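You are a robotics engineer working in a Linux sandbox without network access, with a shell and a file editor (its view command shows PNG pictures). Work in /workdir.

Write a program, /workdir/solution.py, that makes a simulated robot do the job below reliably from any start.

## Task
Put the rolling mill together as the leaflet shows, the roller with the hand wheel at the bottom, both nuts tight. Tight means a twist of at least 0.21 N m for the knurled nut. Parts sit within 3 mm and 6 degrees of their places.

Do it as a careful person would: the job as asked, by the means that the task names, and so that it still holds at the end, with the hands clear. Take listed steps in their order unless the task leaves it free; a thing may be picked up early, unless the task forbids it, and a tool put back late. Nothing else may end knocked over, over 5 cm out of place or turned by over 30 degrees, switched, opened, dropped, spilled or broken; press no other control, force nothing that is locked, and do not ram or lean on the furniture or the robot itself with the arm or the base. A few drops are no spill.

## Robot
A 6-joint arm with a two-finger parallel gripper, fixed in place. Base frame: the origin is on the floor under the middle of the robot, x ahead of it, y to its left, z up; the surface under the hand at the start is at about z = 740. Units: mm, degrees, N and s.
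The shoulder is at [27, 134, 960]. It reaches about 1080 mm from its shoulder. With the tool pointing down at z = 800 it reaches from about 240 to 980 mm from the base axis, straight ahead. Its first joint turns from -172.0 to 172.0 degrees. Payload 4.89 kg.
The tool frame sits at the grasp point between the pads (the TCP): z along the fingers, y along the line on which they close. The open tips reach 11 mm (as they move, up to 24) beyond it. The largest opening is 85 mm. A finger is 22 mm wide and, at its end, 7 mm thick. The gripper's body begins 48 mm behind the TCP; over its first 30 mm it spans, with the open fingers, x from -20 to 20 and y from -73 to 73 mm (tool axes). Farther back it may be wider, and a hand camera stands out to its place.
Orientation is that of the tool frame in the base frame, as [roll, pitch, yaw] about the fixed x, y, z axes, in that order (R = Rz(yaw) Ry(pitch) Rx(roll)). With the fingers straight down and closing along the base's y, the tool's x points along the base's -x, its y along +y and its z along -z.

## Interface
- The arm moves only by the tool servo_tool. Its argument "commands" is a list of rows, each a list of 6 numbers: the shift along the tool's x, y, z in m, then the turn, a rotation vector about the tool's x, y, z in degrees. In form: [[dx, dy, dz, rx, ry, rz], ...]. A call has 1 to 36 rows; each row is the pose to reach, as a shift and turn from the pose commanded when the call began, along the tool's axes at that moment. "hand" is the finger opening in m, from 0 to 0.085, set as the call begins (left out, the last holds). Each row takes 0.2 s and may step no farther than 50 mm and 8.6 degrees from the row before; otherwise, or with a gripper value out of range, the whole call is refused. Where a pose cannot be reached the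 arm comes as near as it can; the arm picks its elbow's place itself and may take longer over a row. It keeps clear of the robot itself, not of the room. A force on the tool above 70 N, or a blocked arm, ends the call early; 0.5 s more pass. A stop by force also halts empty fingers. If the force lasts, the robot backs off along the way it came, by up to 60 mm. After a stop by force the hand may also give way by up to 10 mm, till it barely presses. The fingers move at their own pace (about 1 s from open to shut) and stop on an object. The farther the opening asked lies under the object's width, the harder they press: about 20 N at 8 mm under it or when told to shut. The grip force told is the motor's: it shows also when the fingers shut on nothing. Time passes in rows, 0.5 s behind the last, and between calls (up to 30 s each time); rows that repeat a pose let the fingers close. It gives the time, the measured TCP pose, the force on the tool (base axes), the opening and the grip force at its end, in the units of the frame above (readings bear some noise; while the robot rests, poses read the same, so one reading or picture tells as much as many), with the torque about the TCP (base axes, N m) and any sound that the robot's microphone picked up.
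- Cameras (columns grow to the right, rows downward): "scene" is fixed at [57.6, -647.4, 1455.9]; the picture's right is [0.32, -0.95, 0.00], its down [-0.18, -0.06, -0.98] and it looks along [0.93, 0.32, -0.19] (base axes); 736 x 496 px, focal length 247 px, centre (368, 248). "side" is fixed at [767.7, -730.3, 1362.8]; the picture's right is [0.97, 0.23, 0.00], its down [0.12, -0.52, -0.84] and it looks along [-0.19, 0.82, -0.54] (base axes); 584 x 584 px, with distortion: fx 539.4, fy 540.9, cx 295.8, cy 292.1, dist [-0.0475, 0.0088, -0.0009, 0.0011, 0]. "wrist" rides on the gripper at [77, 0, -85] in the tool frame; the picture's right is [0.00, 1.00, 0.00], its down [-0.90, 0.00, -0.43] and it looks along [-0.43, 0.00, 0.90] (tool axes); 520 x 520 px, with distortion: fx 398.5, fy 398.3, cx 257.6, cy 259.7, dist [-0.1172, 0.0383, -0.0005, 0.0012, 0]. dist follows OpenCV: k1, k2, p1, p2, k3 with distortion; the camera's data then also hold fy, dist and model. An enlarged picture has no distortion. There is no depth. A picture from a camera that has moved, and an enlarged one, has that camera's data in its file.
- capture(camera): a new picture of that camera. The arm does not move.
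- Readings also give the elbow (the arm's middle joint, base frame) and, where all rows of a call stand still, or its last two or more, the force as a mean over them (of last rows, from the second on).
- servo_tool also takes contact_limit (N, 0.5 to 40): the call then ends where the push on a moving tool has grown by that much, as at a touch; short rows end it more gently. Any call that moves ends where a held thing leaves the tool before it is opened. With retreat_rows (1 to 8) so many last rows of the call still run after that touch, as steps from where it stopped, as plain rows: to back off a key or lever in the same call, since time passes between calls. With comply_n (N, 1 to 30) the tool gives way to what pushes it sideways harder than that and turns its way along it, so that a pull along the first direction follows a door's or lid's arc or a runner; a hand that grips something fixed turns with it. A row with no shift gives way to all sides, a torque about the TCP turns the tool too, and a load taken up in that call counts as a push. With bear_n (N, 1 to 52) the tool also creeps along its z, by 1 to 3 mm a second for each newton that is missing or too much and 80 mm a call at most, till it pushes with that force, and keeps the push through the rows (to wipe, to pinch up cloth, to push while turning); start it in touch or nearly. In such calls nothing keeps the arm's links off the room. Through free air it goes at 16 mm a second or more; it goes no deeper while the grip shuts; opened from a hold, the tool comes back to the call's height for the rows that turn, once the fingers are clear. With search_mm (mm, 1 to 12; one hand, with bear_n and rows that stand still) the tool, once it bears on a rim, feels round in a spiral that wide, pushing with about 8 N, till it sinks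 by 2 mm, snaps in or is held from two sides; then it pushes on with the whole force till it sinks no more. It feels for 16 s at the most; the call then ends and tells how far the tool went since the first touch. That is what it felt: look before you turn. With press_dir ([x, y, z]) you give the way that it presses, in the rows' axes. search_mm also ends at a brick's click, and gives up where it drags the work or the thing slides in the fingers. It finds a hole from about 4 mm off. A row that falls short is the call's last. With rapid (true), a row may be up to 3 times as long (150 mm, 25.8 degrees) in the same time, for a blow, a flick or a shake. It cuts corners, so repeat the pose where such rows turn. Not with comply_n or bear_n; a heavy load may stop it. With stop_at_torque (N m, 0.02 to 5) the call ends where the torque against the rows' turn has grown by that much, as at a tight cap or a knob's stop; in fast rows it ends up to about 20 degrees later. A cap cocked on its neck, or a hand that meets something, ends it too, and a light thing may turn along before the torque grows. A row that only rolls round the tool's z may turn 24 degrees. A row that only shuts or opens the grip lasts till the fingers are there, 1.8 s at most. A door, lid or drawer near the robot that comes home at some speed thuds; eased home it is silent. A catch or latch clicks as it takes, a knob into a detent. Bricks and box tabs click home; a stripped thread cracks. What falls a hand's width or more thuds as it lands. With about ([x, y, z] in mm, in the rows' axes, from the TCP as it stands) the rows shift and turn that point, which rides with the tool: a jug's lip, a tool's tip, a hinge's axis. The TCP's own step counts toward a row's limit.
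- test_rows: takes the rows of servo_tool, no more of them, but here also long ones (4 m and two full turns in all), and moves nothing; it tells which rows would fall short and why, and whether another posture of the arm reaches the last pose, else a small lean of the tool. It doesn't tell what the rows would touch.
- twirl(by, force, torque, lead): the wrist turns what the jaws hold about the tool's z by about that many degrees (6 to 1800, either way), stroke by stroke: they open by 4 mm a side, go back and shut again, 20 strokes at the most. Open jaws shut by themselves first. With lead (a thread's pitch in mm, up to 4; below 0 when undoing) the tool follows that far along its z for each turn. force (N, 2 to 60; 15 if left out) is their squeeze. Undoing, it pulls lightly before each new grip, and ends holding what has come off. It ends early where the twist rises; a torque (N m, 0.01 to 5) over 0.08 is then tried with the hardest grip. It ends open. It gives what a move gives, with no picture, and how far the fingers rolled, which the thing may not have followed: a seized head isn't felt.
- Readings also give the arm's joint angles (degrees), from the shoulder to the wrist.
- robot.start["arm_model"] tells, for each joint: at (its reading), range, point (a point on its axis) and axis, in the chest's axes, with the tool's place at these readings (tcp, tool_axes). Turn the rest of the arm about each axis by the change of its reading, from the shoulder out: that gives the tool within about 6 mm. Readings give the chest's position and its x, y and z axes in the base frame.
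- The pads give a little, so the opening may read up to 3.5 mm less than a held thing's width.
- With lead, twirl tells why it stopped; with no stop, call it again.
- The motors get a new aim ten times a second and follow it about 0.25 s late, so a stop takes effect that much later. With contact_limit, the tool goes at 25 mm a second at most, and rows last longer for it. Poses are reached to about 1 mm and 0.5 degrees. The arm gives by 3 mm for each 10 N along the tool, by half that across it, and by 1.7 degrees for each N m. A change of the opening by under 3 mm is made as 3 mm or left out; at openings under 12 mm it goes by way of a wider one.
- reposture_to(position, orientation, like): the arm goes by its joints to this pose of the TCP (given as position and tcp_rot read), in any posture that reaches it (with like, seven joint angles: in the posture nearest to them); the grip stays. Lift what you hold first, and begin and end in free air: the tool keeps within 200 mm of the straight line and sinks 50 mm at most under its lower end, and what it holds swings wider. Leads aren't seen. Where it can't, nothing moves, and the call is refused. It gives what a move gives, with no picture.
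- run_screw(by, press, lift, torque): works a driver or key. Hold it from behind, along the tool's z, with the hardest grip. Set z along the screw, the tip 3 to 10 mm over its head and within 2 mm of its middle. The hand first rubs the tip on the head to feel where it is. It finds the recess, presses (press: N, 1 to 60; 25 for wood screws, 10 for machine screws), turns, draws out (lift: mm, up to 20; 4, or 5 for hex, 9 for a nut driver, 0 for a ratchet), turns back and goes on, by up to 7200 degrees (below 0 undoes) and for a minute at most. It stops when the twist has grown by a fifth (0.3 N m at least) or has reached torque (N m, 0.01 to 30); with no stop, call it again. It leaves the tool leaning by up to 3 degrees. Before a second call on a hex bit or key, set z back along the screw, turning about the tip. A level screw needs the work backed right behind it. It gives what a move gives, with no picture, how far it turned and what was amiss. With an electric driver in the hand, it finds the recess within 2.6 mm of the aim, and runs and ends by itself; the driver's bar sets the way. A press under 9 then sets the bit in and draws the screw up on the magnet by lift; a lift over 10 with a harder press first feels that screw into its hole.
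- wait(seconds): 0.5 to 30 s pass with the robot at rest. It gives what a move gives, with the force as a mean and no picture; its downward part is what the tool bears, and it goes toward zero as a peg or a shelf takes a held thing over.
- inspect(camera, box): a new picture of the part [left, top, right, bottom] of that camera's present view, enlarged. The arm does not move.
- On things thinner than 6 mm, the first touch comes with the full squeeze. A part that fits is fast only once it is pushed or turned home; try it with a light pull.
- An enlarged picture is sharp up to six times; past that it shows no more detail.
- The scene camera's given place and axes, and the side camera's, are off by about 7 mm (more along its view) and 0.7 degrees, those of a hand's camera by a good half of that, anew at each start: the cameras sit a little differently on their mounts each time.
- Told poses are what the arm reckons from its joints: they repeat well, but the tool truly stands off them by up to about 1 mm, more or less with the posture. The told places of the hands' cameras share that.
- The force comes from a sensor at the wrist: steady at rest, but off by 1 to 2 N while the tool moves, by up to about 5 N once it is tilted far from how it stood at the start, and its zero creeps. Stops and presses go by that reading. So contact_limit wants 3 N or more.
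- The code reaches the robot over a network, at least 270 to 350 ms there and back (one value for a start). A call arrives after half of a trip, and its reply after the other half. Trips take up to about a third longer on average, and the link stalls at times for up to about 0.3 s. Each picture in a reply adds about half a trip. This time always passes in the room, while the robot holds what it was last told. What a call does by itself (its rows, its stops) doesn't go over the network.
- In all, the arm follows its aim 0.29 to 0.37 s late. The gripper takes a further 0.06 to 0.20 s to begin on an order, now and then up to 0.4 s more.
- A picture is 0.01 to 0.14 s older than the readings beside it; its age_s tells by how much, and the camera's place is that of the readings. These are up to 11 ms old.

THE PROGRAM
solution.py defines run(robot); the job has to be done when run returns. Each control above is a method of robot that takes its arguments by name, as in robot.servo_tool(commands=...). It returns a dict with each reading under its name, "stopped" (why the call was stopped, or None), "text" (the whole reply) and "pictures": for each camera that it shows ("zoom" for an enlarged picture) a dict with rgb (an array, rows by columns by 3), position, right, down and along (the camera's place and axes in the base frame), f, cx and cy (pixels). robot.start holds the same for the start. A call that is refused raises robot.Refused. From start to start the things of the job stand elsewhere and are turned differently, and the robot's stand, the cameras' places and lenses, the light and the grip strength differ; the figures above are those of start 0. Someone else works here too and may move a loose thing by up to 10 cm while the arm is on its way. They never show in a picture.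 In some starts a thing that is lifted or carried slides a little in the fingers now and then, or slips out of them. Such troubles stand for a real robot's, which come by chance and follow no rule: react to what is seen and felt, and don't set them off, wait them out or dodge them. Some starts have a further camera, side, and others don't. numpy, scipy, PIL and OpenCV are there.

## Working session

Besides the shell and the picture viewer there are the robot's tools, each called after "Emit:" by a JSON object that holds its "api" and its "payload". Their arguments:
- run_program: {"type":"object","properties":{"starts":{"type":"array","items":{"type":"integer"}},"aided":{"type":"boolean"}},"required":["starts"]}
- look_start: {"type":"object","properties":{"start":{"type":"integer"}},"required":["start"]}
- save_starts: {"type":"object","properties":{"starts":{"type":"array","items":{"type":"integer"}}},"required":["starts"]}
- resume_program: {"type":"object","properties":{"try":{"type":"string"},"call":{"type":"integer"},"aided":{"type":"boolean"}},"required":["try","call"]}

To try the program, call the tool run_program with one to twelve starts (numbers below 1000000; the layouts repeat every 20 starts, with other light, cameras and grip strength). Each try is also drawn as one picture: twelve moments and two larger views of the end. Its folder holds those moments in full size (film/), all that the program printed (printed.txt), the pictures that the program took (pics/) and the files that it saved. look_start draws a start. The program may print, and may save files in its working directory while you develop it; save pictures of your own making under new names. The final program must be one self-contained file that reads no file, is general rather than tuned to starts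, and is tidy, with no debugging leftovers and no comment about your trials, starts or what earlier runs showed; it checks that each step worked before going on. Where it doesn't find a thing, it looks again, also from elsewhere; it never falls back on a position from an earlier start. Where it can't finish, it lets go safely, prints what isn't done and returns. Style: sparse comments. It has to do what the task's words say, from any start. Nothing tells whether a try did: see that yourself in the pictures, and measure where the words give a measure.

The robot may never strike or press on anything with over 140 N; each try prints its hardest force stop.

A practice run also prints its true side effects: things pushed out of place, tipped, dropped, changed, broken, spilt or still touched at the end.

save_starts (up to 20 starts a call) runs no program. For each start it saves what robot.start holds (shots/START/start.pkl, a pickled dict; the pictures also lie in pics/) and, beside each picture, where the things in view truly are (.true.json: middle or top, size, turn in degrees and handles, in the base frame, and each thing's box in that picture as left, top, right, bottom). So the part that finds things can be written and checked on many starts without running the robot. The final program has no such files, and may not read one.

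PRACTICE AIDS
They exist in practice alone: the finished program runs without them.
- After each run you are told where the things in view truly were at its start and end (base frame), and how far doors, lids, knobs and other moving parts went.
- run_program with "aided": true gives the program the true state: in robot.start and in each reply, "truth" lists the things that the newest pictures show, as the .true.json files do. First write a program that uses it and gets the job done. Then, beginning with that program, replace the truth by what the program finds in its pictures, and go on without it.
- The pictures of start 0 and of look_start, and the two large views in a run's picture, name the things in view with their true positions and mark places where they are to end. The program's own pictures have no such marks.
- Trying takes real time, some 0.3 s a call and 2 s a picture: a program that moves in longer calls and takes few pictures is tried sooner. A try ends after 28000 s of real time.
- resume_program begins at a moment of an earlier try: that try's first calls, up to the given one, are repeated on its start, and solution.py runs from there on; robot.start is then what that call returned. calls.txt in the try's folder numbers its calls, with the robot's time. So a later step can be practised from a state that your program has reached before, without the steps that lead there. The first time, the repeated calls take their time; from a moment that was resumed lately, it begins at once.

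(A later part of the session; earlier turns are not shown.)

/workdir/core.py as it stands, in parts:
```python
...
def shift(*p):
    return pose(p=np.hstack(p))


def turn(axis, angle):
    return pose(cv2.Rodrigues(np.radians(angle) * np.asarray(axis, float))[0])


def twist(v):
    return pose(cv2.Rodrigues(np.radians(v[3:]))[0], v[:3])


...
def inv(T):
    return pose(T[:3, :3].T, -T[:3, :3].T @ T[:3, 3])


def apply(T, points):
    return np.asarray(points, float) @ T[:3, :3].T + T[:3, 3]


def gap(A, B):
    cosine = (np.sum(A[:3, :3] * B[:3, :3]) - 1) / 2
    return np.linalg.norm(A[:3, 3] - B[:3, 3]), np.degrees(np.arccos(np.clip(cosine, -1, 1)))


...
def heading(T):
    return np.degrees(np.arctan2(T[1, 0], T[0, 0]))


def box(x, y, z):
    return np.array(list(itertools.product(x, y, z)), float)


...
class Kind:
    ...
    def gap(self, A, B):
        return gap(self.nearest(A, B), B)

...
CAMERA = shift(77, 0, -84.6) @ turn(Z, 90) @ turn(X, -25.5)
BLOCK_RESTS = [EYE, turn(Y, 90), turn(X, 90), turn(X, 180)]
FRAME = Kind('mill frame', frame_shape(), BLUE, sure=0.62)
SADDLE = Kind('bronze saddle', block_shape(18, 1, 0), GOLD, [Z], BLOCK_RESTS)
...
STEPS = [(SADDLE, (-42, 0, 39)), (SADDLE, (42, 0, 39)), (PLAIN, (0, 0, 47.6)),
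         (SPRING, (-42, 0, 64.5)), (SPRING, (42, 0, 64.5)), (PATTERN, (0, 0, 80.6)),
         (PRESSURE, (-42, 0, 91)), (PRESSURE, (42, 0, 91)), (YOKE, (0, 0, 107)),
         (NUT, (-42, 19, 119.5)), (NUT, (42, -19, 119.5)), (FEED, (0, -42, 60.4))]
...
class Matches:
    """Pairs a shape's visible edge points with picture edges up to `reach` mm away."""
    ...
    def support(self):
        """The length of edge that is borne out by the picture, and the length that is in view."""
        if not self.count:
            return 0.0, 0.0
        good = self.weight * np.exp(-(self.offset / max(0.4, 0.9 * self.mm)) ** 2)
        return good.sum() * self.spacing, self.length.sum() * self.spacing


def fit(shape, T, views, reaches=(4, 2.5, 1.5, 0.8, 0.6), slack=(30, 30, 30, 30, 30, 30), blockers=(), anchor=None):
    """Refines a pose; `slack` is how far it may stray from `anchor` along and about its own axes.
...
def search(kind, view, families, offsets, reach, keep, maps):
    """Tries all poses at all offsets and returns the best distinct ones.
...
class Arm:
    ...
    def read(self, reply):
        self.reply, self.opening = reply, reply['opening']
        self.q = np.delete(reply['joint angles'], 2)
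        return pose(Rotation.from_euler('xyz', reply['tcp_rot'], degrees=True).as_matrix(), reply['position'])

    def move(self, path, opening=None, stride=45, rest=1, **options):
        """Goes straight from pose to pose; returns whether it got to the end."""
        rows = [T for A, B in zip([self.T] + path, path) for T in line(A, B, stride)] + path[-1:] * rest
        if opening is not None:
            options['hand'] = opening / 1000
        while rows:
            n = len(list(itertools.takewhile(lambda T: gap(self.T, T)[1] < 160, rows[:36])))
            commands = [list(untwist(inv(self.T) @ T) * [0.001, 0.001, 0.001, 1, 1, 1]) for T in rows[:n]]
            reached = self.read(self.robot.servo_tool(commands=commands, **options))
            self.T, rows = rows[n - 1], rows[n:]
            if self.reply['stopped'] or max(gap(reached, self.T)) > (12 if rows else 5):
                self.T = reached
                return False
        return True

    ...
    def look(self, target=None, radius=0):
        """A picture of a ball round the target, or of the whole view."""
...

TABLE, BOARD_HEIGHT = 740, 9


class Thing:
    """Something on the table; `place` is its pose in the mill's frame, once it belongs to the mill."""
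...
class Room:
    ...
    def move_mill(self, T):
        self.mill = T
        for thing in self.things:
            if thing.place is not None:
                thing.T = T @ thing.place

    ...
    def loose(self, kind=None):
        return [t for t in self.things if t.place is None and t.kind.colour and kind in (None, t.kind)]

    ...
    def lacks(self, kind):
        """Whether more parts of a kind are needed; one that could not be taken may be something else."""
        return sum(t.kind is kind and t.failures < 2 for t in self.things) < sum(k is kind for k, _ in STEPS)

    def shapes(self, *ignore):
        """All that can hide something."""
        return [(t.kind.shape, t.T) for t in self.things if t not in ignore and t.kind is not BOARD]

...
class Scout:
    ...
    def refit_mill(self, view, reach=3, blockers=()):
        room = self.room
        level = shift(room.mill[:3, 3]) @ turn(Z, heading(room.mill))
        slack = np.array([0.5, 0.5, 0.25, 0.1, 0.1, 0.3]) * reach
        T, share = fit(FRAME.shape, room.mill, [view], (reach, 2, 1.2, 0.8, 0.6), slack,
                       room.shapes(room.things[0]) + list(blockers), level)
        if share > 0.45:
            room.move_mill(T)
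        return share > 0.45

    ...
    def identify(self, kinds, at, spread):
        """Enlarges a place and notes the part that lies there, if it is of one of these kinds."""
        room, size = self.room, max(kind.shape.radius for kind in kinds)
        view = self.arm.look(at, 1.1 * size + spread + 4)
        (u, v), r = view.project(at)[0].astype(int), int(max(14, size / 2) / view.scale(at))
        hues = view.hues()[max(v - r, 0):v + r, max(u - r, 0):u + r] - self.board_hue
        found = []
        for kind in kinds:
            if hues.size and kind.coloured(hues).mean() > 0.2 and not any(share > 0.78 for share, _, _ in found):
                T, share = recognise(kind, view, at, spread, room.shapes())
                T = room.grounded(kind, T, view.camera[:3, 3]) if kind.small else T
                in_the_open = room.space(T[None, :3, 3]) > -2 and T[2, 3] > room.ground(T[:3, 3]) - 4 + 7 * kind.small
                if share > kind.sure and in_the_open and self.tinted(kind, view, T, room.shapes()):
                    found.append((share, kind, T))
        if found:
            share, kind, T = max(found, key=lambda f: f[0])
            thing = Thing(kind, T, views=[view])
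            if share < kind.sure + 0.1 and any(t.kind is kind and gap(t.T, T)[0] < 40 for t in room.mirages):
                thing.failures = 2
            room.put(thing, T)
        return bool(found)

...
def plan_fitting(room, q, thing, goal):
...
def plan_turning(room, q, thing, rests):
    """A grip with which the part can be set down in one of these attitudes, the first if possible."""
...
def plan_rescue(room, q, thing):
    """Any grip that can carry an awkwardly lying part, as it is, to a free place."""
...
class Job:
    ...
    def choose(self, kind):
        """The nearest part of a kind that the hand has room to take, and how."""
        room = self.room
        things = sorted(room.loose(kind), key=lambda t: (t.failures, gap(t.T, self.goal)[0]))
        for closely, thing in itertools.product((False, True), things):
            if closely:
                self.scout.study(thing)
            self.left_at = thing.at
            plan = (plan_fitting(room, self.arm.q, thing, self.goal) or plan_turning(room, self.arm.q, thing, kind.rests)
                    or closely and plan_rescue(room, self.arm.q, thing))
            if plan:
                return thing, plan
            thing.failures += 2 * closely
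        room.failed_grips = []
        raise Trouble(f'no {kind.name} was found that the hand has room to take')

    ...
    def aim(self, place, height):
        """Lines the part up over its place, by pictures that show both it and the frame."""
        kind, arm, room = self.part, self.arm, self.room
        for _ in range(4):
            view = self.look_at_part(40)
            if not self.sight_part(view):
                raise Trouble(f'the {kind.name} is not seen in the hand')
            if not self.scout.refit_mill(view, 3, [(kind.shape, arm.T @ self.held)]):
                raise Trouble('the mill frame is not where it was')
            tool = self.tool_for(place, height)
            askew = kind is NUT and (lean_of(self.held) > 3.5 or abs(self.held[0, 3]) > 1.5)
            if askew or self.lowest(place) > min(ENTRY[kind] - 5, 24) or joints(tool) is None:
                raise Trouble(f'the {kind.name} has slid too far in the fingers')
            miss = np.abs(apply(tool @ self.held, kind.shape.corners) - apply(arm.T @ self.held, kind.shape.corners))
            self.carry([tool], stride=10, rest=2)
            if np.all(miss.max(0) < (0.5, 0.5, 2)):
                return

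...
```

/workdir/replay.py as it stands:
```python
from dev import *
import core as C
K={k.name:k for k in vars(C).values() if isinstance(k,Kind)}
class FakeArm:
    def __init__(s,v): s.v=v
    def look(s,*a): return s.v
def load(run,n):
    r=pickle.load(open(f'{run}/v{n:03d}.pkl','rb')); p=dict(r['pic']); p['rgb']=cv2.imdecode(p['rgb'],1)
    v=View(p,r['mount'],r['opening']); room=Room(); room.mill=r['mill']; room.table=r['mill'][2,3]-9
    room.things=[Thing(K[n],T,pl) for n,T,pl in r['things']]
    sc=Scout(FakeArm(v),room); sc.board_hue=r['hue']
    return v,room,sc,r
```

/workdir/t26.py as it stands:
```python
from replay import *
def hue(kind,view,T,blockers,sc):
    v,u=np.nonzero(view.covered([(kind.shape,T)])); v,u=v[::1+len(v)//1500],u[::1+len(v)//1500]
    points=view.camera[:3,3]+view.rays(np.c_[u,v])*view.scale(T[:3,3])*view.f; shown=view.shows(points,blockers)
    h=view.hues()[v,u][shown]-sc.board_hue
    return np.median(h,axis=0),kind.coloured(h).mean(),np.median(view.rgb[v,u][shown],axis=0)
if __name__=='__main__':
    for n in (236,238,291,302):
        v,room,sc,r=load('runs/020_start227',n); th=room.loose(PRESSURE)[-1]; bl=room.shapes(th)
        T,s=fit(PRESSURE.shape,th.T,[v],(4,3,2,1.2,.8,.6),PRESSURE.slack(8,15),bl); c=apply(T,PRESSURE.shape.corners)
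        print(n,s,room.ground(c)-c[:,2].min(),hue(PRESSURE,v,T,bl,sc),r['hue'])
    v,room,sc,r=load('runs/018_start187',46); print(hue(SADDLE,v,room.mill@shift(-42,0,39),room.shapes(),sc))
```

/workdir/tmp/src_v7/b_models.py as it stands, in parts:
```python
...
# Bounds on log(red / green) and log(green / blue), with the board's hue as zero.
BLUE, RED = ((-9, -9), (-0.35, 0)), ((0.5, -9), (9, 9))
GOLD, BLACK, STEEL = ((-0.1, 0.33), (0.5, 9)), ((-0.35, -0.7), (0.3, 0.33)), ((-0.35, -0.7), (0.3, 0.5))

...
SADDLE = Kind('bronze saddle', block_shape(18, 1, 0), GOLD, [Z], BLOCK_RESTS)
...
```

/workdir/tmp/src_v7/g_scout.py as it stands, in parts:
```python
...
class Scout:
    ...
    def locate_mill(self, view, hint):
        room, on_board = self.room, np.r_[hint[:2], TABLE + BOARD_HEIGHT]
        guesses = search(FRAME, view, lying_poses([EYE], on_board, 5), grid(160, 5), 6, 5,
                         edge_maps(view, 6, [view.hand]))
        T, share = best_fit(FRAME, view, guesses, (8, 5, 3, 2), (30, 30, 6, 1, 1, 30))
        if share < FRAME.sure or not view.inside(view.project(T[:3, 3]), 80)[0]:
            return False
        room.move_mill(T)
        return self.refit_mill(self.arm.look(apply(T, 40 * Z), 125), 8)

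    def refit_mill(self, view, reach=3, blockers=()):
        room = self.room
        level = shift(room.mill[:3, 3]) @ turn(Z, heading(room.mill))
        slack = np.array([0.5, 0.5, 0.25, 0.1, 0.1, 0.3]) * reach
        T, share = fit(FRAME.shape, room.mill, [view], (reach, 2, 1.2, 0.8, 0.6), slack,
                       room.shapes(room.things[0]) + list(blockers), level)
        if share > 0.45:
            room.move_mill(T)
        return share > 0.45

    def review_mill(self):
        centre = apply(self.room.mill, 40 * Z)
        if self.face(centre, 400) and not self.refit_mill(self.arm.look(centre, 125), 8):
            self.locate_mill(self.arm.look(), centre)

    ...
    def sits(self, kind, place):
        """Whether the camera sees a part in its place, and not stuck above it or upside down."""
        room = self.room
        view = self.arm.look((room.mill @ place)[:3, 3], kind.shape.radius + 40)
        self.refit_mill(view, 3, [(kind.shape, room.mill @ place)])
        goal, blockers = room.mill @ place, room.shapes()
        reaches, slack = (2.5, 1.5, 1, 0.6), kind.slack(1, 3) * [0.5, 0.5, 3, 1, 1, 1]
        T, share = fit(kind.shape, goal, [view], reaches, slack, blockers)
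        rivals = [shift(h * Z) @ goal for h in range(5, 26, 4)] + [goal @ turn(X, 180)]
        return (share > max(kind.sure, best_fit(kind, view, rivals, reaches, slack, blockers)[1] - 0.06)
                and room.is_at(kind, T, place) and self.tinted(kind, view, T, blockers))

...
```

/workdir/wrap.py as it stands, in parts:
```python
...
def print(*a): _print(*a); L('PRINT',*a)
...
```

View /workdir/tmp/a.png

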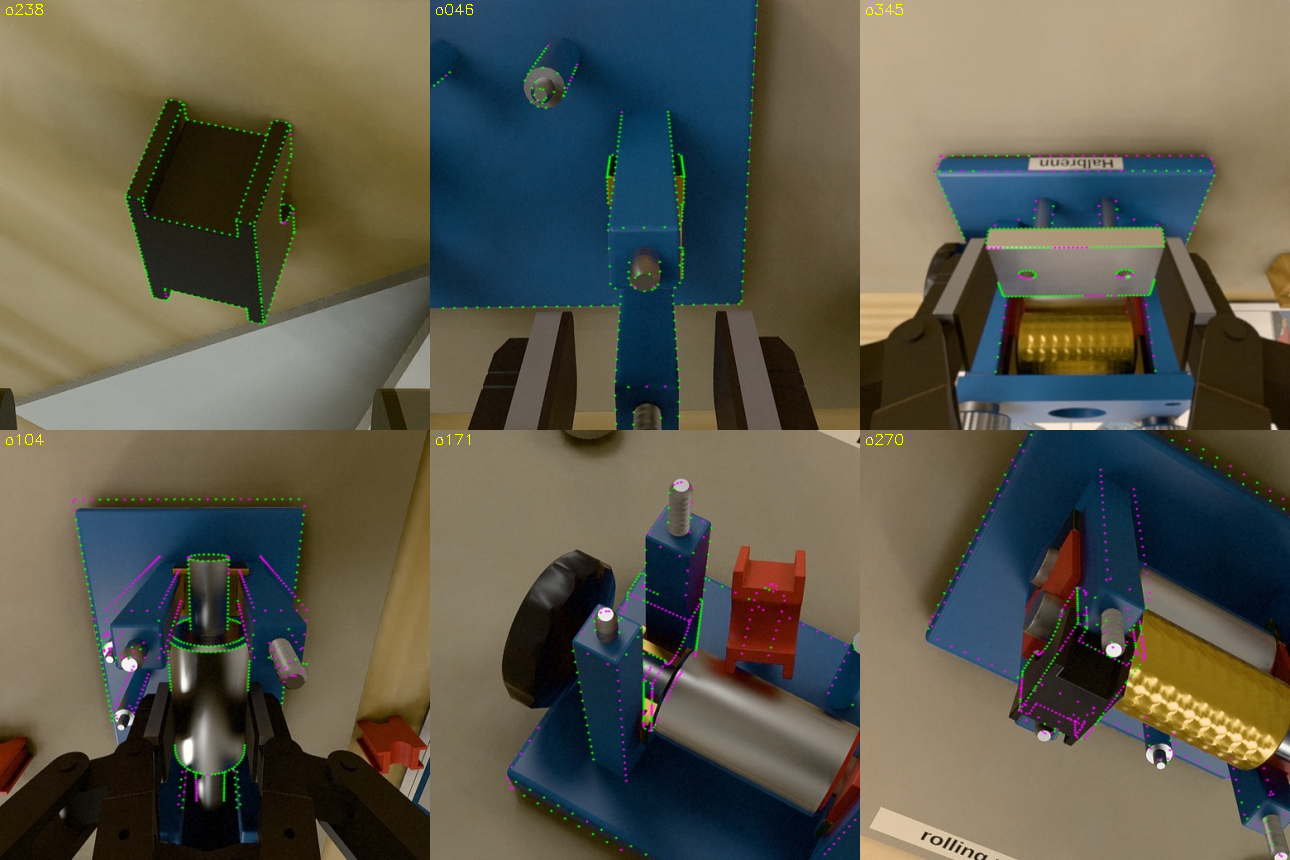

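```bash
cd /workdir && export OMP_NUM_THREADS=1 OPENBLAS_NUM_THREADS=1 && cat > t27.py <<'E'
from t26 import *
import re,glob,os,collections
S=collections.defaultdict(list)
for f in sorted(glob.glob('runs/0[12][036789]_*/log.txt')):
    run=os.path.dirname(f)
    for l in open(f):
        m=re.match(r'refresh: (True|False) \[(.*?)\] v(\d+) (.*?)=([\d.]+)',l)
        if m and os.path.exists(f'{run}/v{int(m[3]):03d}.pkl') and (float(m[5])>0.72 or 'roller' in m[4] and m[1]=='True'):
            v,room,sc,r=load(run,int(m[3])); k=K[m[4]]; T=room.mill@twist(np.array(m[2].split(),float))
            th=min(room.loose(k),key=lambda t:gap(t.T,T)[0]); h,_,rgb=hue(k,v,T,room.shapes(th),sc)
            S['refresh',k.name].append((*h,rgb.mean()))
        m=re.match(r'sits: (True|False) (.*?) \[.*?\] ([\d.]+) .* v(\d+)',l)
        if m and os.path.exists(f'{run}/v{int(m[4]):03d}.pkl') and m[1]=='True':
            v,room,sc,r=load(run,int(m[4])); k=K[m[2]]; pl=min((shift(p) for kk,p in STEPS if kk is k),key=lambda p:np.linalg.norm(apply(room.mill,p[:3,3])-r['args'][0]))
            h,_,rgb=hue(k,v,room.mill@pl,room.shapes(),sc); S['sits',k.name].append((*h,rgb.mean()))
for k in sorted(S,key=lambda k:k[::-1]):
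    a=np.array(S[k]); print(*k,len(a),K[k[1]].colour,*[np.nanpercentile(a[:,i],[0,3,50,97,100]).round(2) for i in (0,1)],np.nanpercentile(a[:,2],[0,50,100]).round())
E
cat > t28.py <<'E'
from replay import *
for run,n in (('018_start187',102),('018_start187',104),('018_start187',171),('018_start187',270),('019_start209',345),('020_start224',475),('016_start158',167)):
    v,room,sc,r=load('runs/'+run,n); bl=room.shapes(room.things[0])
    if r['part']: bl=bl+[(K[r['part']].shape,v.told@inv(CAMERA)@r['held'])]
    out=[]
    for o in box((0,-3,3),(0,-3,3),[0])@v.camera[:3,:3].T:
        S=shift(o)@room.mill; level=shift(S[:3,3])@turn(Z,heading(S))
        T,s=fit(FRAME.shape,S,[v],(3,2,1.2,.8,.6),np.array([.5,.5,.25,.1,.1,.3])*3,bl,level); out.append((s,T[:3,3]))
    level=shift(room.mill[:3,3])@turn(Z,heading(room.mill))
    T,s=fit(FRAME.shape,room.mill,[v],(8,5,3,2,1.2,.8,.6),np.array([.5,.5,.25,.1,.1,.3])*8,bl,level)
    print(run,n,room.mill[:3,3],np.round([o[0] for o in out],2),max(out,key=lambda o:o[0])[1],'wide',round(s,2),T[:3,3])
E
python3 t27.py > tmp/o1.txt 2>&1 & python3 t28.py; wait; cat tmp/o1.txt; grep -E '^(calibrate|refit_mill)' runs/018_start187/log.txt | sed -E 's/  +/ /g' | cut -c1-130 | head -16
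```

```text
018_start187 102 [ 487.91 -517.12  746.29] [0.49 0.4  0.74 0.31 0.27 0.74 0.28 0.27 0.38] [ 487.34 -520.29  747.1 ] wide 0.81 [ 487.24 -520.34  746.4 ]
018_start187 104 [ 487.24 -517.38  746.39] [0.39 0.33 0.63 0.22 0.24 0.31 0.35 0.25 0.38] [ 487.36 -520.53  747.26] wide 0.76 [ 487.45 -520.56  746.19]
018_start187 171 [ 488.3 -518.   746.3] [0.47 0.63 0.26 0.33 0.55 0.23 0.34 0.25 0.21] [ 486.78 -519.86  746.97] wide 0.71 [ 486.4  -520.21  745.9 ]
018_start187 270 [ 488.75 -520.    746.46] [0.27 0.28 0.48 0.43 0.25 0.55 0.27 0.32 0.38] [ 486.75 -519.76  747.83] wide 0.68 [ 485.8  -520.98  746.07]
019_start209 345 [676.71  11.56 748.98] [0.42 0.32 0.38 0.27 0.15 0.28 0.45 0.23 0.26] [675.28  14.34 749.23] wide 0.73 [677.81  12.83 748.6 ]
020_start224 475 [607.03 153.68 749.08] [0.65 0.28 0.49 0.24 0.31 0.32 0.28 0.23 0.48] [607.2  153.55 749.1 ] wide 0.7 [607.59 153.83 748.88]
016_start158 167 [711.61 -23.56 749.  ] [0.64 0.58 0.52 0.32 0.33 0.32 0.44 0.47 0.47] [711.26 -23.46 748.98] wide 0.69 [711.22 -23.45 749.21]
refresh bronze saddle 188 ((-0.1, 0.33), (0.5, 9)) [0.19 0.23 0.26 0.29 0.32] [0.64 0.85 1.15 1.28 1.42] [ 34.  56. 110.]
sits bronze saddle 108 ((-0.1, 0.33), (0.5, 9)) [0.06 0.14 0.22 0.26 0.28] [0.1  0.23 0.85 1.02 1.04] [33. 48. 74.]
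refresh feed table 79 ((-0.35, -0.7), (0.3, 0.5)) [-0.1  -0.09 -0.04 -0.03 -0.03] [-0.24 -0.23 -0.13 -0.1  -0.09] [ 80. 111. 185.]
sits feed table 47 ((-0.35, -0.7), (0.3, 0.5)) [0.03 0.03 0.07 0.11 0.11] [-0.04 -0.01  0.05  0.13  0.19] [32. 46. 65.]
refresh knurled nut 155 ((-0.35, -0.7), (0.3, 0.5)) [-0.14 -0.11 -0.06  0.05  0.11] [-0.25 -0.24 -0.16  0.21  0.47] [ 37.  84. 219.]
sits knurled nut 100 ((-0.35, -0.7), (0.3, 0.5)) [-0.13 -0.12 -0.05 -0.03 -0.03] [-0.23 -0.23 -0.14 -0.11 -0.09] [ 50.  80. 189.]
refresh pattern roller 68 ((-0.1, 0.33), (0.5, 9)) [0.13 0.13 0.16 0.19 0.19] [0.72 0.77 0.92 1.1  1.13] [54. 67. 89.]
sits pattern roller 52 ((-0.1, 0.33), (0.5, 9)) [0.15 0.15 0.17 0.19 0.2 ] [0.63 0.76 0.9  1.06 1.09] [53. 65. 92.]
refresh plain roller 68 ((-0.35, -0.7), (0.3, 0.5)) [-0.05 -0.05 -0.02  0.02  0.03] [-0.14 -0.12 -0.08 -0.04  0.01] [41. 57. 81.]
sits plain roller 53 ((-0.35, -0.7), (0.3, 0.5)) [-0.09 -0.09 -0.06 -0.03 -0.02] [-0.23 -0.22 -0.17 -0.14 -0.13] [36. 52. 69.]
refresh pressure block 216 ((-0.35, -0.7), (0.3, 0.33)) [-0.47 -0.14 -0.    0.13  0.14] [-0.45 -0.31 -0.14  0.32  0.42] [ 4. 15. 80.]
sits pressure block 102 ((-0.35, -0.7), (0.3, 0.33)) [-0.24 -0.18 -0.02  0.06  0.08] [-0.31 -0.29 -0.16 -0.01  0.02] [ 7. 14. 37.]
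refresh spring block 167 ((0.5, -9), (9, 9)) [0.91 0.96 1.11 1.22 1.24] [0.04 0.18 0.37 0.47 0.51] [24. 47. 76.]
sits spring block 106 ((0.5, -9), (9, 9)) [1.04 1.08 1.15 1.25 1.28] [0.01 0.05 0.15 0.23 0.24] [32. 43. 65.]
refresh yoke 82 ((-9, -9), (-0.35, 0)) [-1.03 -0.96 -0.6  -0.4  -0.36] [-0.72 -0.66 -0.58 -0.51 -0.5 ] [40. 62. 89.]
sits yoke 53 ((-9, -9), (-0.35, 0)) [-0.99 -0.79 -0.63 -0.47 -0.41] [-0.72 -0.66 -0.59 -0.52 -0.51] [44. 63. 88.]
calibrate: True [ 1.59 -1.37 -9.85 0.22 0.1 0.25] v2 finger pads=0.79
refit_mill: True [ 488.01 -519.39 745.94 -0.01 0.05 -89.89] v3 mill frame=0.68
refit_mill: True [ 488.57 -519.22 746.21 -0.07 0.07 -89.95] v39 bronze saddle=0.87 mill frame=0.80
refit_mill: True [ 488.52 -519.21 746.36 -0.08 -0.02 -89.94] v41 bronze saddle=0.93 mill frame=0.83
refit_mill: True [ 488.61 -519.41 746.35 -0.09 0. -89.91] v46 mill frame=0.93
refit_mill: True [ 488.23 -520.62 746.39 -0.03 0.07 -89.94] v48 mill frame=0.83
refit_mill: True [ 488.3 -518.82 746.21 -0.02 0.04 -89.9 ] v81 bronze saddle=0.90 mill frame=0.80
refit_mill: True [ 488.41 -518.68 746.18 0.01 0.03 -89.84] v83 bronze saddle=0.92 mill frame=0.82
refit_mill: True [ 488.26 -519.1 746.01 -0.06 0.12 -89.88] v85 bronze saddle=0.93 mill frame=0.84
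refit_mill: True [ 488.39 -518.9 746.26 0. 0.02 -89.86] v87 bronze saddle=0.93 mill frame=0.84
refit_mill: True [ 488.22 -519.03 746.22 -0.03 0.07 -89.88] v92 mill frame=0.93
refit_mill: True [ 487.91 -517.12 746.29 0. 0.03 -89.88] v94 mill frame=0.79
refit_mill: True [ 487.24 -517.38 746.39 0. 0.05 -89.96] v102 plain roller=0.87 mill frame=0.50
refit_mill: False [ 487.24 -517.38 746.39 0. 0.05 -89.96] v104 plain roller=0.88 mill frame=0.39
refit_mill: True [ 486.97 -519.75 746.38 -0.02 0.13 -89.89] v113 mill frame=0.80
refit_mill: True [ 487.15 -520.26 746.3 -0.03 0.09 -89.94] v125 plain roller=0.88 mill frame=0.81
```

```bash
cd /workdir && export OMP_NUM_THREADS=1 OPENBLAS_NUM_THREADS=1 && python3 - <<'E'
def sub(f,a,b,n=1):
    s=open(f).read(); assert s.count(a)==n,(f,a,s.count(a)); open(f,'w').write(s.replace(a,b))
s=open('src/g_scout.py').read()
a=s.index('    def refit_mill('); b=s.index('    def review_mill(')
s=s[:a]+'''    def refit_mill(self, view, blockers=()):
        """Looks for the frame close to where it was, then farther off; returns whether it is seen."""
        room, best, most = self.room, self.room.mill, 0.45
        level = shift(room.mill[:3, 3]) @ turn(Z, heading(room.mill))
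        for coarse in ((3,), (8, 5, 3)):
            slack = np.array([0.5, 0.5, 0.25, 0.1, 0.1, 0.3]) * coarse[0]
            T, share = fit(FRAME.shape, room.mill, [view], (*coarse, 2, 1.2, 0.8, 0.6), slack,
                           room.shapes(room.things[0]) + list(blockers), level)
            if share > most:
                best, most = T, share
            if most > 0.7:
                break
        room.move_mill(best)
        return most > 0.45

'''+s[b:]
open('src/g_scout.py','w').write(s)
sub('src/g_scout.py','self.arm.look(apply(T, 40 * Z), 125), 8)','self.arm.look(apply(T, 40 * Z), 125))')
sub('src/g_scout.py','self.arm.look(centre, 125), 8)','self.arm.look(centre, 125))')
sub('src/g_scout.py','self.refit_mill(view, 3, ','self.refit_mill(view, ')
sub('src/i_job.py','refit_mill(view, 3, ','refit_mill(view, ')
sub('src/b_models.py','''BLUE, RED = ((-9, -9), (-0.35, 0)), ((0.5, -9), (9, 9))
GOLD, BLACK, STEEL = ((-0.1, 0.33), (0.5, 9)), ((-0.35, -0.7), (0.3, 0.33)), ((-0.35, -0.7), (0.3, 0.5))''',
'''BLUE, RED = ((-9, -9), (-0.2, -0.3)), ((0.5, -9), (9, 9))
GOLD, BLACK, STEEL = ((-0.1, 0.48), (0.5, 9)), ((-0.5, -0.7), (0.3, 0.52)), ((-0.35, -0.7), (0.3, 0.55))''')
E
./build.sh
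cat > t29.py <<'E'
from t26 import *
import re,glob,os,collections,sys
# replay first looks at the frame, and all saddle confirmations, with the present code
for f in sorted(glob.glob('runs/0[12][06789]_*/log.txt'))[int(sys.argv[1])::2]:
    run=os.path.dirname(f); txt=open(f).read()
    m=re.search(r'refit_mill: True \[(.*?)\] v(\d+) mill frame=([\d.]+)',txt)
    if not os.path.exists(f'{run}/v{int(m[2]):03d}.pkl'): continue
    v,room,sc,r=load(run,int(m[2])); ok=sc.refit_mill(v); old=twist(np.array(m[1].split(),float))
    s=Matches(v,FRAME.shape,room.mill,0.8,[]).support(); out=[f'{run[5:]} {ok} old {m[3]} new {s[0]/s[1]:.2f} d {gap(old,room.mill)[0]:.1f} {gap(old,room.mill)[1]:.2f} |']
    for m in re.finditer(r'sits: (True|False) bronze saddle .* v(\d+)',txt):
        v,room,sc,r=load(run,int(m[2])); pl=min((shift(p) for kk,p in STEPS if kk is SADDLE),key=lambda p:np.linalg.norm(apply(room.mill,p[:3,3])-r['args'][0]))
        out.append(m[1][0]+str(bool(sc.sits(SADDLE,pl)))[0])
    print(*out,flush=True)
E
python3 t29.py 0 > tmp/o1.txt 2>&1 & python3 t29.py 1 > tmp/o2.txt 2>&1; wait; cat tmp/o1.txt tmp/o2.txt | sort; python3 t25.py 0 > tmp/o1.txt 2>&1 & python3 t25.py 1 > tmp/o2.txt 2>&1; wait; cat tmp/o1.txt tmp/o2.txt | grep -v ' 0 \[\]' | cut -c1-60
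```

```text
010_start121 True old 0.70 new 0.70 d 0.0 0.01 |
010_start125 True old 0.76 new 0.74 d 0.4 0.04 |
010_start130 True old 0.71 new 0.70 d 0.0 0.08 |
010_start131 True old 0.74 new 0.73 d 0.1 0.06 |
016_start156 True old 0.74 new 0.74 d 0.0 0.02 | FF TT FF TT
016_start157 True old 0.73 new 0.73 d 0.2 0.03 | FF TT FF TT
016_start158 True old 0.73 new 0.73 d 0.3 0.09 | FF TT FF TT
016_start159 True old 0.79 new 0.79 d 0.2 0.01 | FF TT FF TT
016_start160 True old 0.67 new 0.67 d 0.0 0.01 | FF TT FF TT
016_start161 True old 0.73 new 0.72 d 0.1 0.03 | FF TT FF TT
016_start162 True old 0.73 new 0.73 d 0.2 0.02 | FF TT FF TT
016_start163 True old 0.77 new 0.77 d 0.0 0.02 | TF FF TT
016_start166 True old 0.82 new 0.82 d 0.1 0.01 | FF TT FF TT
016_start167 True old 0.70 new 0.70 d 0.0 0.01 | FF TT FF TT
016_start172 True old 0.74 new 0.74 d 0.3 0.02 | FF TT FF TT
016_start174 True old 0.80 new 0.80 d 0.1 0.03 | FF TT FF TT
017_start200 True old 0.78 new 0.77 d 0.1 0.04 | FF TT FF TT
017_start202 True old 0.70 new 0.70 d 0.0 0.01 | FF TT FF TT
017_start204 True old 0.76 new 0.75 d 0.1 0.07 | FF TT TF
017_start206 True old 0.70 new 0.70 d 0.0 0.01 | TF TT
017_start209 True old 0.72 new 0.71 d 0.3 0.11 | FF TT FF TT
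017_start211 True old 0.75 new 0.75 d 0.0 0.03 | FF TT FF TT
017_start215 True old 0.77 new 0.77 d 0.0 0.02 | TT FF TT
017_start219 True old 0.79 new 0.79 d 0.1 0.03 | FF TT FF TT
018_start187 True old 0.68 new 0.68 d 0.1 0.01 | FF TT FF TT
018_start207 True old 0.73 new 0.72 d 0.3 0.03 | FF FF FF FF FF FF TT FF TT
018_start220 True old 0.78 new 0.78 d 0.3 0.03 | TT FF FF FF FF FF FF TT
018_start221 True old 0.76 new 0.75 d 0.1 0.11 | FF TT TF
018_start222 True old 0.72 new 0.71 d 0.2 0.04 | FF TT TT
018_start223 True old 0.81 new 0.81 d 0.1 0.04 | FF TT FF FF FF FF FF TF
018_start228 True old 0.79 new 0.79 d 0.2 0.02 | TT FF TT
018_start233 True old 0.75 new 0.75 d 0.2 0.04 | FF FF FF FF FF FF TT FF TT
019_start200 True old 0.78 new 0.78 d 0.1 0.04 | TT FF TT
019_start203 True old 0.76 new 0.76 d 0.2 0.01 | FF TT FF TT
019_start204 True old 0.76 new 0.76 d 0.0 0.05 | FF TT TT
019_start208 True old 0.72 new 0.70 d 0.3 0.11 | FF TT FF TT
019_start209 True old 0.72 new 0.72 d 0.4 0.15 | FF TT FF TT
019_start213 True old 0.72 new 0.71 d 0.2 0.02 | FF TT FF TT
020_start224 True old 0.65 new 0.66 d 0.2 0.13 | FF TT FF FF FF FF FF FF TT
020_start225 True old 0.80 new 0.79 d 0.0 0.06 | TT FF TT
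020_start226 True old 0.75 new 0.74 d 0.3 0.02 | FF TT FF TT
020_start227 True old 0.74 new 0.74 d 0.2 0.02 | FF TT FF TT
020_start229 True old 0.71 new 0.71 d 0.0 0.00 | TF FF TT
020_start230 True old 0.74 new 0.74 d 0.1 0.02 | FF TT FF TT
020_start231 True old 0.62 new 0.62 d 0.0 0.01 | FF TT FF TT
020_start232 True old 0.80 new 0.80 d 0.2 0.05 | FF TT FF TT
200 yoke 189 1 [1] 4s
187 pressure 278 12 [1, 3, 2] 38s
187 knurled  508 12 [2, 155, 126] 16s
207 pressure 383 2 [2, 183] 7s
220 pressure 241 12 [16, 84, 89] 38s
223 spring b 255 1 [1] 4s
228 bronze s 92 1 [0] 4s
233 bronze s 52 1 [0] 4s
209 plain ro 77 5 [array([-72., 102., 132.]), array([-54., 1
187 spring b 180 1 [2] 4s
187 knurled  472 12 [3, 123, 162] 17s
207 knurled  469 2 [1, 124] 4s
222 knurled  416 1 [6] 3s
223 spring b 169 1 [1] 4s
223 knurled  409 1 [3] 3s
228 spring b 197 1 [0] 4s
```

```bash
cd /workdir && export OMP_NUM_THREADS=1 OPENBLAS_NUM_THREADS=1 && cat > t30.py <<'E'
from replay import *
import re,glob,os,collections
P,Lf,F,nc=[],[],[],[]
for f in sorted(glob.glob('runs/0[12][0236789]_*/log.txt')):
    run=os.path.dirname(f); txt=open(f).read()
    c=re.findall(r'calibrate: (True|False) .*? v(\d+) finger pads=([\d.]+)',txt); 
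    if not c: continue
    nc.append(len(c)); P+=[(float(x[2]),run[5:]) for x in c]
    m=re.search(r'find_leaflet: .*? v(\d+) leaflet=([\d.]+)',txt)
    if m: Lf.append((float(m[2]),run[5:],int(m[1])))
    n=int(c[-1][1])
    if os.path.exists(f'{run}/v{n:03d}.pkl') and os.path.exists(f'{run}/v{n+1:03d}.pkl'):
        v,room,sc,r=load(run,n); r2=pickle.load(open(f'{run}/v{n+1:03d}.pkl','rb')); v.camera=v.told@r2['mount']
        s=Matches(v,FRAME.shape,r2['mill'],0.8,()).support(); F.append((round(s[0]/s[1],2),run[5:]))
print('hints',collections.Counter(nc))
for name,a in (('pads',P),('leaflet',Lf),('frame',F)): a.sort(); print(name,len(a),a[len(a)//2][0],a[:6])
print('leaflet view no',collections.Counter(a[2] for a in Lf))
E
python3 t30.py
```

```text
hints Counter({1: 70})
pads 70 0.8 [(0.71, '018_start222'), (0.73, '013_start149'), (0.73, '016_start174'), (0.74, '017_start211'), (0.74, '019_start204'), (0.74, '020_start231')]
leaflet 70 0.87 [(0.75, '017_start202', 5), (0.77, '017_start204', 5), (0.78, '012_start142', 5), (0.78, '020_start227', 5), (0.79, '010_start130', 5), (0.79, '013_start153', 5)]
frame 70 0.77 [(np.float64(0.67), '020_start224'), (np.float64(0.67), '020_start231'), (np.float64(0.71), '017_start202'), (np.float64(0.72), '010_start130'), (np.float64(0.72), '017_start209'), (np.float64(0.73), '016_start167')]
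leaflet view no Counter({5: 68, 7: 1, 6: 1})
```

```bash
cd /workdir && cat runs/0[12][0236789]_*/printed.txt | grep '^Nut' | sort | uniq -c | head -8; grep -B27 -m1 '^tighten' runs/018_start223/log.txt | sed -E 's/ t=[0-9]+ p=\[[^]]*\]//; s/servo_tool //; s/  +/ /g' | cut -c1-230 | awk '{printf "%s |", ($0 ~ /tq=/ ? $NF : "\n" $0)}'; echo; grep -E '^(take|approach|refresh)' runs/018_start223/log.txt | sed -E 's/  +/ /g' | grep -n -A2 'approach: knurled' | head -30 | cut -c1-120
```

```text
      1 Nut tight: 0.25 N m.
      3 Nut tight: 0.28 N m.
      7 Nut tight: 0.29 N m.
      4 Nut tight: 0.30 N m.
      2 Nut tight: 0.31 N m.
      5 Nut tight: 0.32 N m.
     13 Nut tight: 0.33 N m.
     11 Nut tight: 0.34 N m.

 [436] 2 {'contact_limit': 10} F=[0.5, 0.5, -0.5] op=40.8 g=0.1  |tq=0.07 |tq=0.28 |tq=0.19 |tq=0.19 |tq=0.21 |tq=0.15 |tq=0.12 |tq=0.11 |tq=0.07 |tq=0.0 |tq=0.01 |tq=0.16 |tq=0.24 |tq=0.16 |tq=0.25 |tq=0.22 |tq=0.22 |tq=0.21 |tq=0.05 |tq=0.11 |tq=0.07 |tq=0.08 |tq=0.05 |tq=0.12 |tq=0.18 |tq=0.01 |
tighten: 0.25 |
56:approach: knurled nut direct w=27.7 open=43.7 cost=0 lean=0
57-take: [ -0. 0. 20.88 68.88 -166.3 0. ]
58-refresh: False [ -3.45 -176.45 14.32 62.17 62.63 -73.69] v364 knurled nut=0.51
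--
69:approach: knurled nut direct w=27.7 open=43.7 cost=0 lean=0
70-take: [ 0. 0. 20.88 68.88 -166.3 0. ]
71-refresh: True [ 258.37 -171.51 9.43 -0.03 -0.01 164.21] v467 knurled nut=0.80
72:approach: knurled nut direct w=27.7 open=43.7 cost=0 lean=0
73-take: [ -0. -0. 20.88 68.88 -166.3 0. ]
74-refresh: True [115.2 -52.48 8.11 -0.04 -0.11 95.38] v483 knurled nut=0.86
75:approach: knurled nut direct w=27.7 open=43.7 cost=0 lean=0
76-take: [ 0. 0. 20.88 68.88 -166.3 0. ]
77-refresh: True [260.58 -93.28 14.34 -0.27 -0.04 0.24] v522 feed table=0.94
```

```bash
cd /workdir && grep -B36 -m1 '^tighten' runs/018_start223/log.txt | head -14 | sed -E 's/servo_tool //; s/  +/ /g' | cut -c1-330; echo; for r in 020_start231 019_start204 020_start230 016_start158 020_start226; do awk '/twirl/{match($0,/STOP.*/); t=substr($0,RSTART,110)} /tq=/{match($0,/tq=[-0-9.]+/); s=s" "substr($0,RSTART+3,RLENGTH-3)} /^tighten/{print FILENAME, t, s; s=""}' runs/$r/log.txt | sed 's#runs/##; s#/log.txt##' | cut -c1-290; done
```

```text
aim: [-42. 19. 129.6 -0. -0. -0. ]
 [429] 13 {'contact_limit': 7} t=873 p=[624.2, 160.9, 897.0] F=[0.3, 0.5, 0.1] op=28.0 g=22.5 STOP stopped in row 5: the force on the tool changed by as much as was asked; the commanded pose now lies on the row's line, as far alo {'stopped in row 5': "the force on the tool changed by as much as was asked; the commanded pose now 
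lower: end -1.5 got 6.9
 [430] twirl 0 {'by': 1800, 'force': 20, 'lead': 1} t=938 p=[624.6, 160.9, 895.0] F=[0.6, 0.5, -0.3] op=42.0 g=0.1 {'fingers rolled': 1050.0, 'strokes': 7}
 [431] 2 {'contact_limit': 10} t=939 p=[624.6, 160.9, 894.1] F=[0.5, 0.1, 0.1] op=42.0 g=0.1 
 [432] twirl 0 {'by': 1800, 'force': 20, 'lead': 1} t=1002 p=[624.8, 161.1, 892.7] F=[0.4, 0.4, -0.7] op=41.6 g=0.0 {'fingers rolled': 900.0, 'strokes': 6}
 [433] 2 {'contact_limit': 10} t=1004 p=[624.7, 160.0, 891.6] F=[0.5, 0.2, -0.3] op=41.6 g=0.1 
 [434] twirl 0 {'by': 1800, 'force': 20, 'lead': 1} t=1048 p=[625.1, 161.0, 892.4] F=[0.2, 0.5, -0.6] op=40.8 g=0.1 STOP it turns too hard, or the strokes slip, at about 0.33 N m {'fingers rolled': 257.0, 'strokes': 5}
 [435] 7 {} t=1051 p=[625.1, 160.9, 892.4] F=[0.4, 0.7, -0.4] op=40.8 g=0.2 
 [436] 2 {'contact_limit': 10} t=1052 p=[624.8, 160.8, 890.4] F=[0.5, 0.5, -0.5] op=40.8 g=0.1 
 [437] 1 {'hand': 0.0137} t=1054 p=[624.7, 160.9, 890.4] F=[0.5, 1.0, -0.2] op=27.2 g=22.6 tq=0.07 
 [438] 2 {} t=1055 p=[624.7, 160.9, 890.4] F=[0.8, 0.4, -0.6] op=27.6 g=22.7 tq=0.28 
 [439] 2 {} t=1056 p=[624.7, 160.9, 890.4] F=[1.0, 0.1, -0.5] op=27.6 g=22.7 tq=0.19 
 [440] 2 {} t=1058 p=[624.7, 160.9, 890.4] F=[0.5, 0.0, 0.0] op=28.0 g=23.0 tq=0.19 

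020_start231 STOP it turns too hard, or the strokes slip, at about 0.26 N m {'fingers rolled': 407.0, 'strokes': 8}  0.01 0.09 0.22 0.2 0.18 0.1 0.1 0.11 0.03 0.0 0.06 0.16 0.27 0.19 0.29 0.21 0.23 0.19 0.16 0.1 0.13 0.09 0.08 -0.01 0.12 0.0
020_start231 STOP it turns too hard, or the strokes slip, at about 0.40 N m {'fingers rolled': 208.0, 'strokes': 5}  0.05 0.24 0.15 0.17 0.15 0.09 0.14 0.08 0.05 -0.02 0.1 0.19 0.27 0.16 0.16 0.1 0.16 0.12 0.14 0.09 0.05 0.03 0.02 0.16 0.25 -0.01
019_start204 STOP it turns too hard, or the strokes slip, at about 0.41 N m {'fingers rolled': 189.0, 'strokes': 7}  0.02 0.18 0.27 0.26 0.15 0.17 0.16 0.16 0.13 0.08 0.08 0.02 0.0 0.15 0.23 0.28 0.19 0.21 0.17 0.15 0.15 0.08 0.1 0.06 0.0 -0.01
019_start204 STOP it turns too hard, or the strokes slip, at about 0.31 N m {'fingers rolled': 251.0, 'strokes': 5}  -0.03 0.08 0.08 0.0 0.02 0.1 0.17 0.21 0.21 0.23 0.15 0.13 0.12 0.12 0.1 0.06 0.03 0.02 0.11 0.18 0.27 0.22 0.2 0.2 0.12 -0.01
020_start230 STOP it turns too hard, or the strokes slip, at about 0.38 N m {'fingers rolled': 33.0, 'strokes': 3}  -0.04 0.12 0.22 0.22 0.22 0.21 0.23 0.17 0.16 0.14 0.09 0.08 0.03 0.0 0.16 0.2 0.29 0.19 0.19 0.15 0.14 0.15 0.1 0.06 0.04 -0.01
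020_start230 STOP it turns too hard, or the strokes slip, at about 0.37 N m {'fingers rolled': 263.0, 'strokes': 5}  0.01 0.19 0.18 0.12 0.12 0.05 0.04 -0.01 0.07 0.18 0.25 0.28 0.26 0.23 0.16 0.15 0.14 0.11 0.09 0.05 0.01 0.11 0.23 0.31 0.21 -0.02
016_start158 STOP it turns too hard, or the strokes slip, at about 0.49 N m {'fingers rolled': 210.0, 'strokes': 5}  0.01 0.42 -0.01
016_start158 STOP it turns too hard, or the strokes slip, at about 0.47 N m {'fingers rolled': 210.0, 'strokes': 5}  0.01 0.29 0.34 -0.01
020_start226 STOP it turns too hard, or the strokes slip, at about 0.51 N m {'fingers rolled': 264.0, 'strokes': 5}  0.01 0.25 0.21 0.13 0.11 0.03 -0.03 0.12 0.27 0.38 -0.01
020_start226 STOP it turns too hard, or the strokes slip, at about 0.51 N m {'fingers rolled': 234.0, 'strokes': 5}  0.0 0.22 0.24 0.2 0.11 0.08 0.01 0.05 0.2 0.3 0.45 -0.01
```

```bash
cd /workdir && export OMP_NUM_THREADS=1 OPENBLAS_NUM_THREADS=1 && sed -i "s/FRAME = Kind('mill frame', frame_shape(), BLUE, sure=0.62)/FRAME = Kind('mill frame', frame_shape(), BLUE, sure=0.58)/" src/b_models.py && ./build.sh && awk 'length>120{print FILENAME":"FNR": "length": "$0}' src/*.py; python3 -m pyflakes core.py 2>&1 | head -3; python3 - <<'E'
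import ast,re,collections
src=open('core.py').read(); t=ast.parse(src)
names=collections.Counter(re.findall(r'[A-Za-z_]\w*',re.sub(r'""".*?"""|#.*?\n','\n',src,flags=re.S)))
defs=set()
for n in ast.walk(t):
    if isinstance(n,(ast.FunctionDef,ast.ClassDef)): defs.add(n.name)
    if isinstance(n,ast.Name) and isinstance(n.ctx,ast.Store): defs.add(n.id)
    if isinstance(n,ast.Attribute) and isinstance(n.ctx,ast.Store): defs.add(n.attr)
    if isinstance(n,ast.arg): defs.add(n.arg)
print('used once:',[d for d in defs if names[d]<2])
for f in ast.walk(t):
    if isinstance(f,ast.FunctionDef):
        st={n.id for n in ast.walk(f) if isinstance(n,ast.Name) and isinstance(n.ctx,ast.Store)}|{a.arg for a in f.args.args}
        ld={n.id for n in ast.walk(f) if isinstance(n,ast.Name) and isinstance(n.ctx,ast.Load)}
        if st-ld-{'_','self'}: print(f.name,st-ld-{'_','self'})
E
grep -n '#' core.py | grep -v -- '-----'; wc core.py; grep -n -E 'open\(|pickle|truth|import' core.py
```

```text
src/b_models.py:61: 122:     links = [(w + 5, t - 38), (w + 14, t - 37), (w + 30, t - 45), (63 + w / 4, -64 + w / 4), (63 + w / 4, -96), (15, -96)]
src/i_job.py:63: 121:             plan = (plan_fitting(room, self.arm.q, thing, self.goal) or plan_turning(room, self.arm.q, thing, kind.rests)
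python3.13: No module named pyflakes
used once: ['run']
aim {'room'}
260:# Bounds on log(red / green) and log(green / blue), with the board's hue as zero.
289:# The leaflet's steps, with each part's place in the frame.
1110:# Grips with which a part can go into the mill, and all that serve to set it down another way.
1263:# Twists in N m at which a nut counts as seated and as tight, and at which the hand stops turning it.
1265:# How far above its place a part begins to be a close fit.
 1571 10332 79559 core.py
7:import collections
8:import contextlib
9:import functools
10:import itertools
12:import cv2
13:import numpy as np
14:from scipy.spatial import ConvexHull
15:from scipy.spatial.transform import Rotation
```

```bash
cd /workdir && export OMP_NUM_THREADS=1 OPENBLAS_NUM_THREADS=1 && python3 - <<'E'
def sub(f,a,b,n=1):
    s=open(f).read(); assert s.count(a)==n,(f,a,s.count(a)); open(f,'w').write(s.replace(a,b))
sub('src/b_models.py','''    links = [(w + 5, t - 38), (w + 14, t - 37), (w + 30, t - 45), (63 + w / 4, -64 + w / 4), (63 + w / 4, -96), (15, -96)]
''','''    links = [(w + 5, t - 38), (w + 14, t - 37), (w + 30, t - 45),
             (63 + w / 4, -64 + w / 4), (63 + w / 4, -96), (15, -96)]
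''')
sub('src/i_job.py','''        room = self.room
        things = sorted(room.loose(kind)''','''        room, arm = self.room, self.arm
        things = sorted(room.loose(kind)''')
sub('src/i_job.py','''            plan = (plan_fitting(room, self.arm.q, thing, self.goal) or plan_turning(room, self.arm.q, thing, kind.rests)
                    or closely and plan_rescue(room, self.arm.q, thing))''','''            plan = (plan_fitting(room, arm.q, thing, self.goal) or plan_turning(room, arm.q, thing, kind.rests)
                    or closely and plan_rescue(room, arm.q, thing))''')
sub('src/i_job.py','kind, arm, room = self.part, self.arm, self.room\n        for _ in range(4):','kind, arm = self.part, self.arm\n        for _ in range(4):')
sub('src/i_job.py','thing.failures += 2 * closely','thing.failures += DOUBTFUL * closely')
sub('src/f_room.py','TABLE, BOARD_HEIGHT = 740, 9\n','TABLE, BOARD_HEIGHT = 740, 9\n# After so many failures with a thing, it may be something other than it seemed.\nDOUBTFUL = 2\n')
sub('src/f_room.py','''        """Whether more parts of a kind are needed; one that could not be taken may be something else."""
        return sum(t.kind is kind and t.failures < 2 for''','''        """Whether more parts of a kind have to be found."""
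        return sum(t.kind is kind and t.failures < DOUBTFUL for''')
sub('src/g_scout.py','thing.failures = 2\n','thing.failures = DOUBTFUL\n')
E
./build.sh && awk 'length>120' core.py; rm -rf tmp/src_v8; cp -r src tmp/src_v8; (timeout 500 python3 mock.py 3 0.1 0.1 0.1 > tmp/o1.txt 2>&1 & timeout 500 python3 mock.py 4 0.05 0.2 0.1 > tmp/o2.txt 2>&1; wait); grep -h -E 'put together|Stopped|Error|Traceback|robot ' tmp/o1.txt tmp/o2.txt | cut -c1-150; cp core.py solution.py; cmp core.py solution.py && tail -22 solution.py
```

```text
The mill is put together.
robot 1149.000000000002 real 285.11527037620544
The mill is put together.
robot 1021.3999999999995 real 201.97343134880066
                return
        raise Trouble(f'the {kind.name} could not be fitted')


def run(robot):
    job, steps = Job(robot), list(STEPS)
    try:
        job.scout.find_mill()
        if not job.scout.find_leaflet():
            raise Trouble('the leaflet was not found, so it is not safe to reach down')
        job.scout.survey([kind for kind, _ in STEPS])
        while steps:
            job.step(steps[0][0], shift(steps[0][1]))
            if steps.pop(0)[0] is NUT:
                print(f'Nut {"tight" if job.twist >= TIGHT else "seated but maybe not tight"}: {job.twist:.2f} N m.')
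        print('The mill is put together.')
    except job.mishaps as mishap:
        print(f'Stopped: {mishap}. Not fitted: {", ".join(kind.name for kind, _ in steps)}.')
        job.free_hand()
    if job.room.things:
        with contextlib.suppress(*job.mishaps):
            job.scout.face(apply(job.room.mill, 60 * Z), 350)
```

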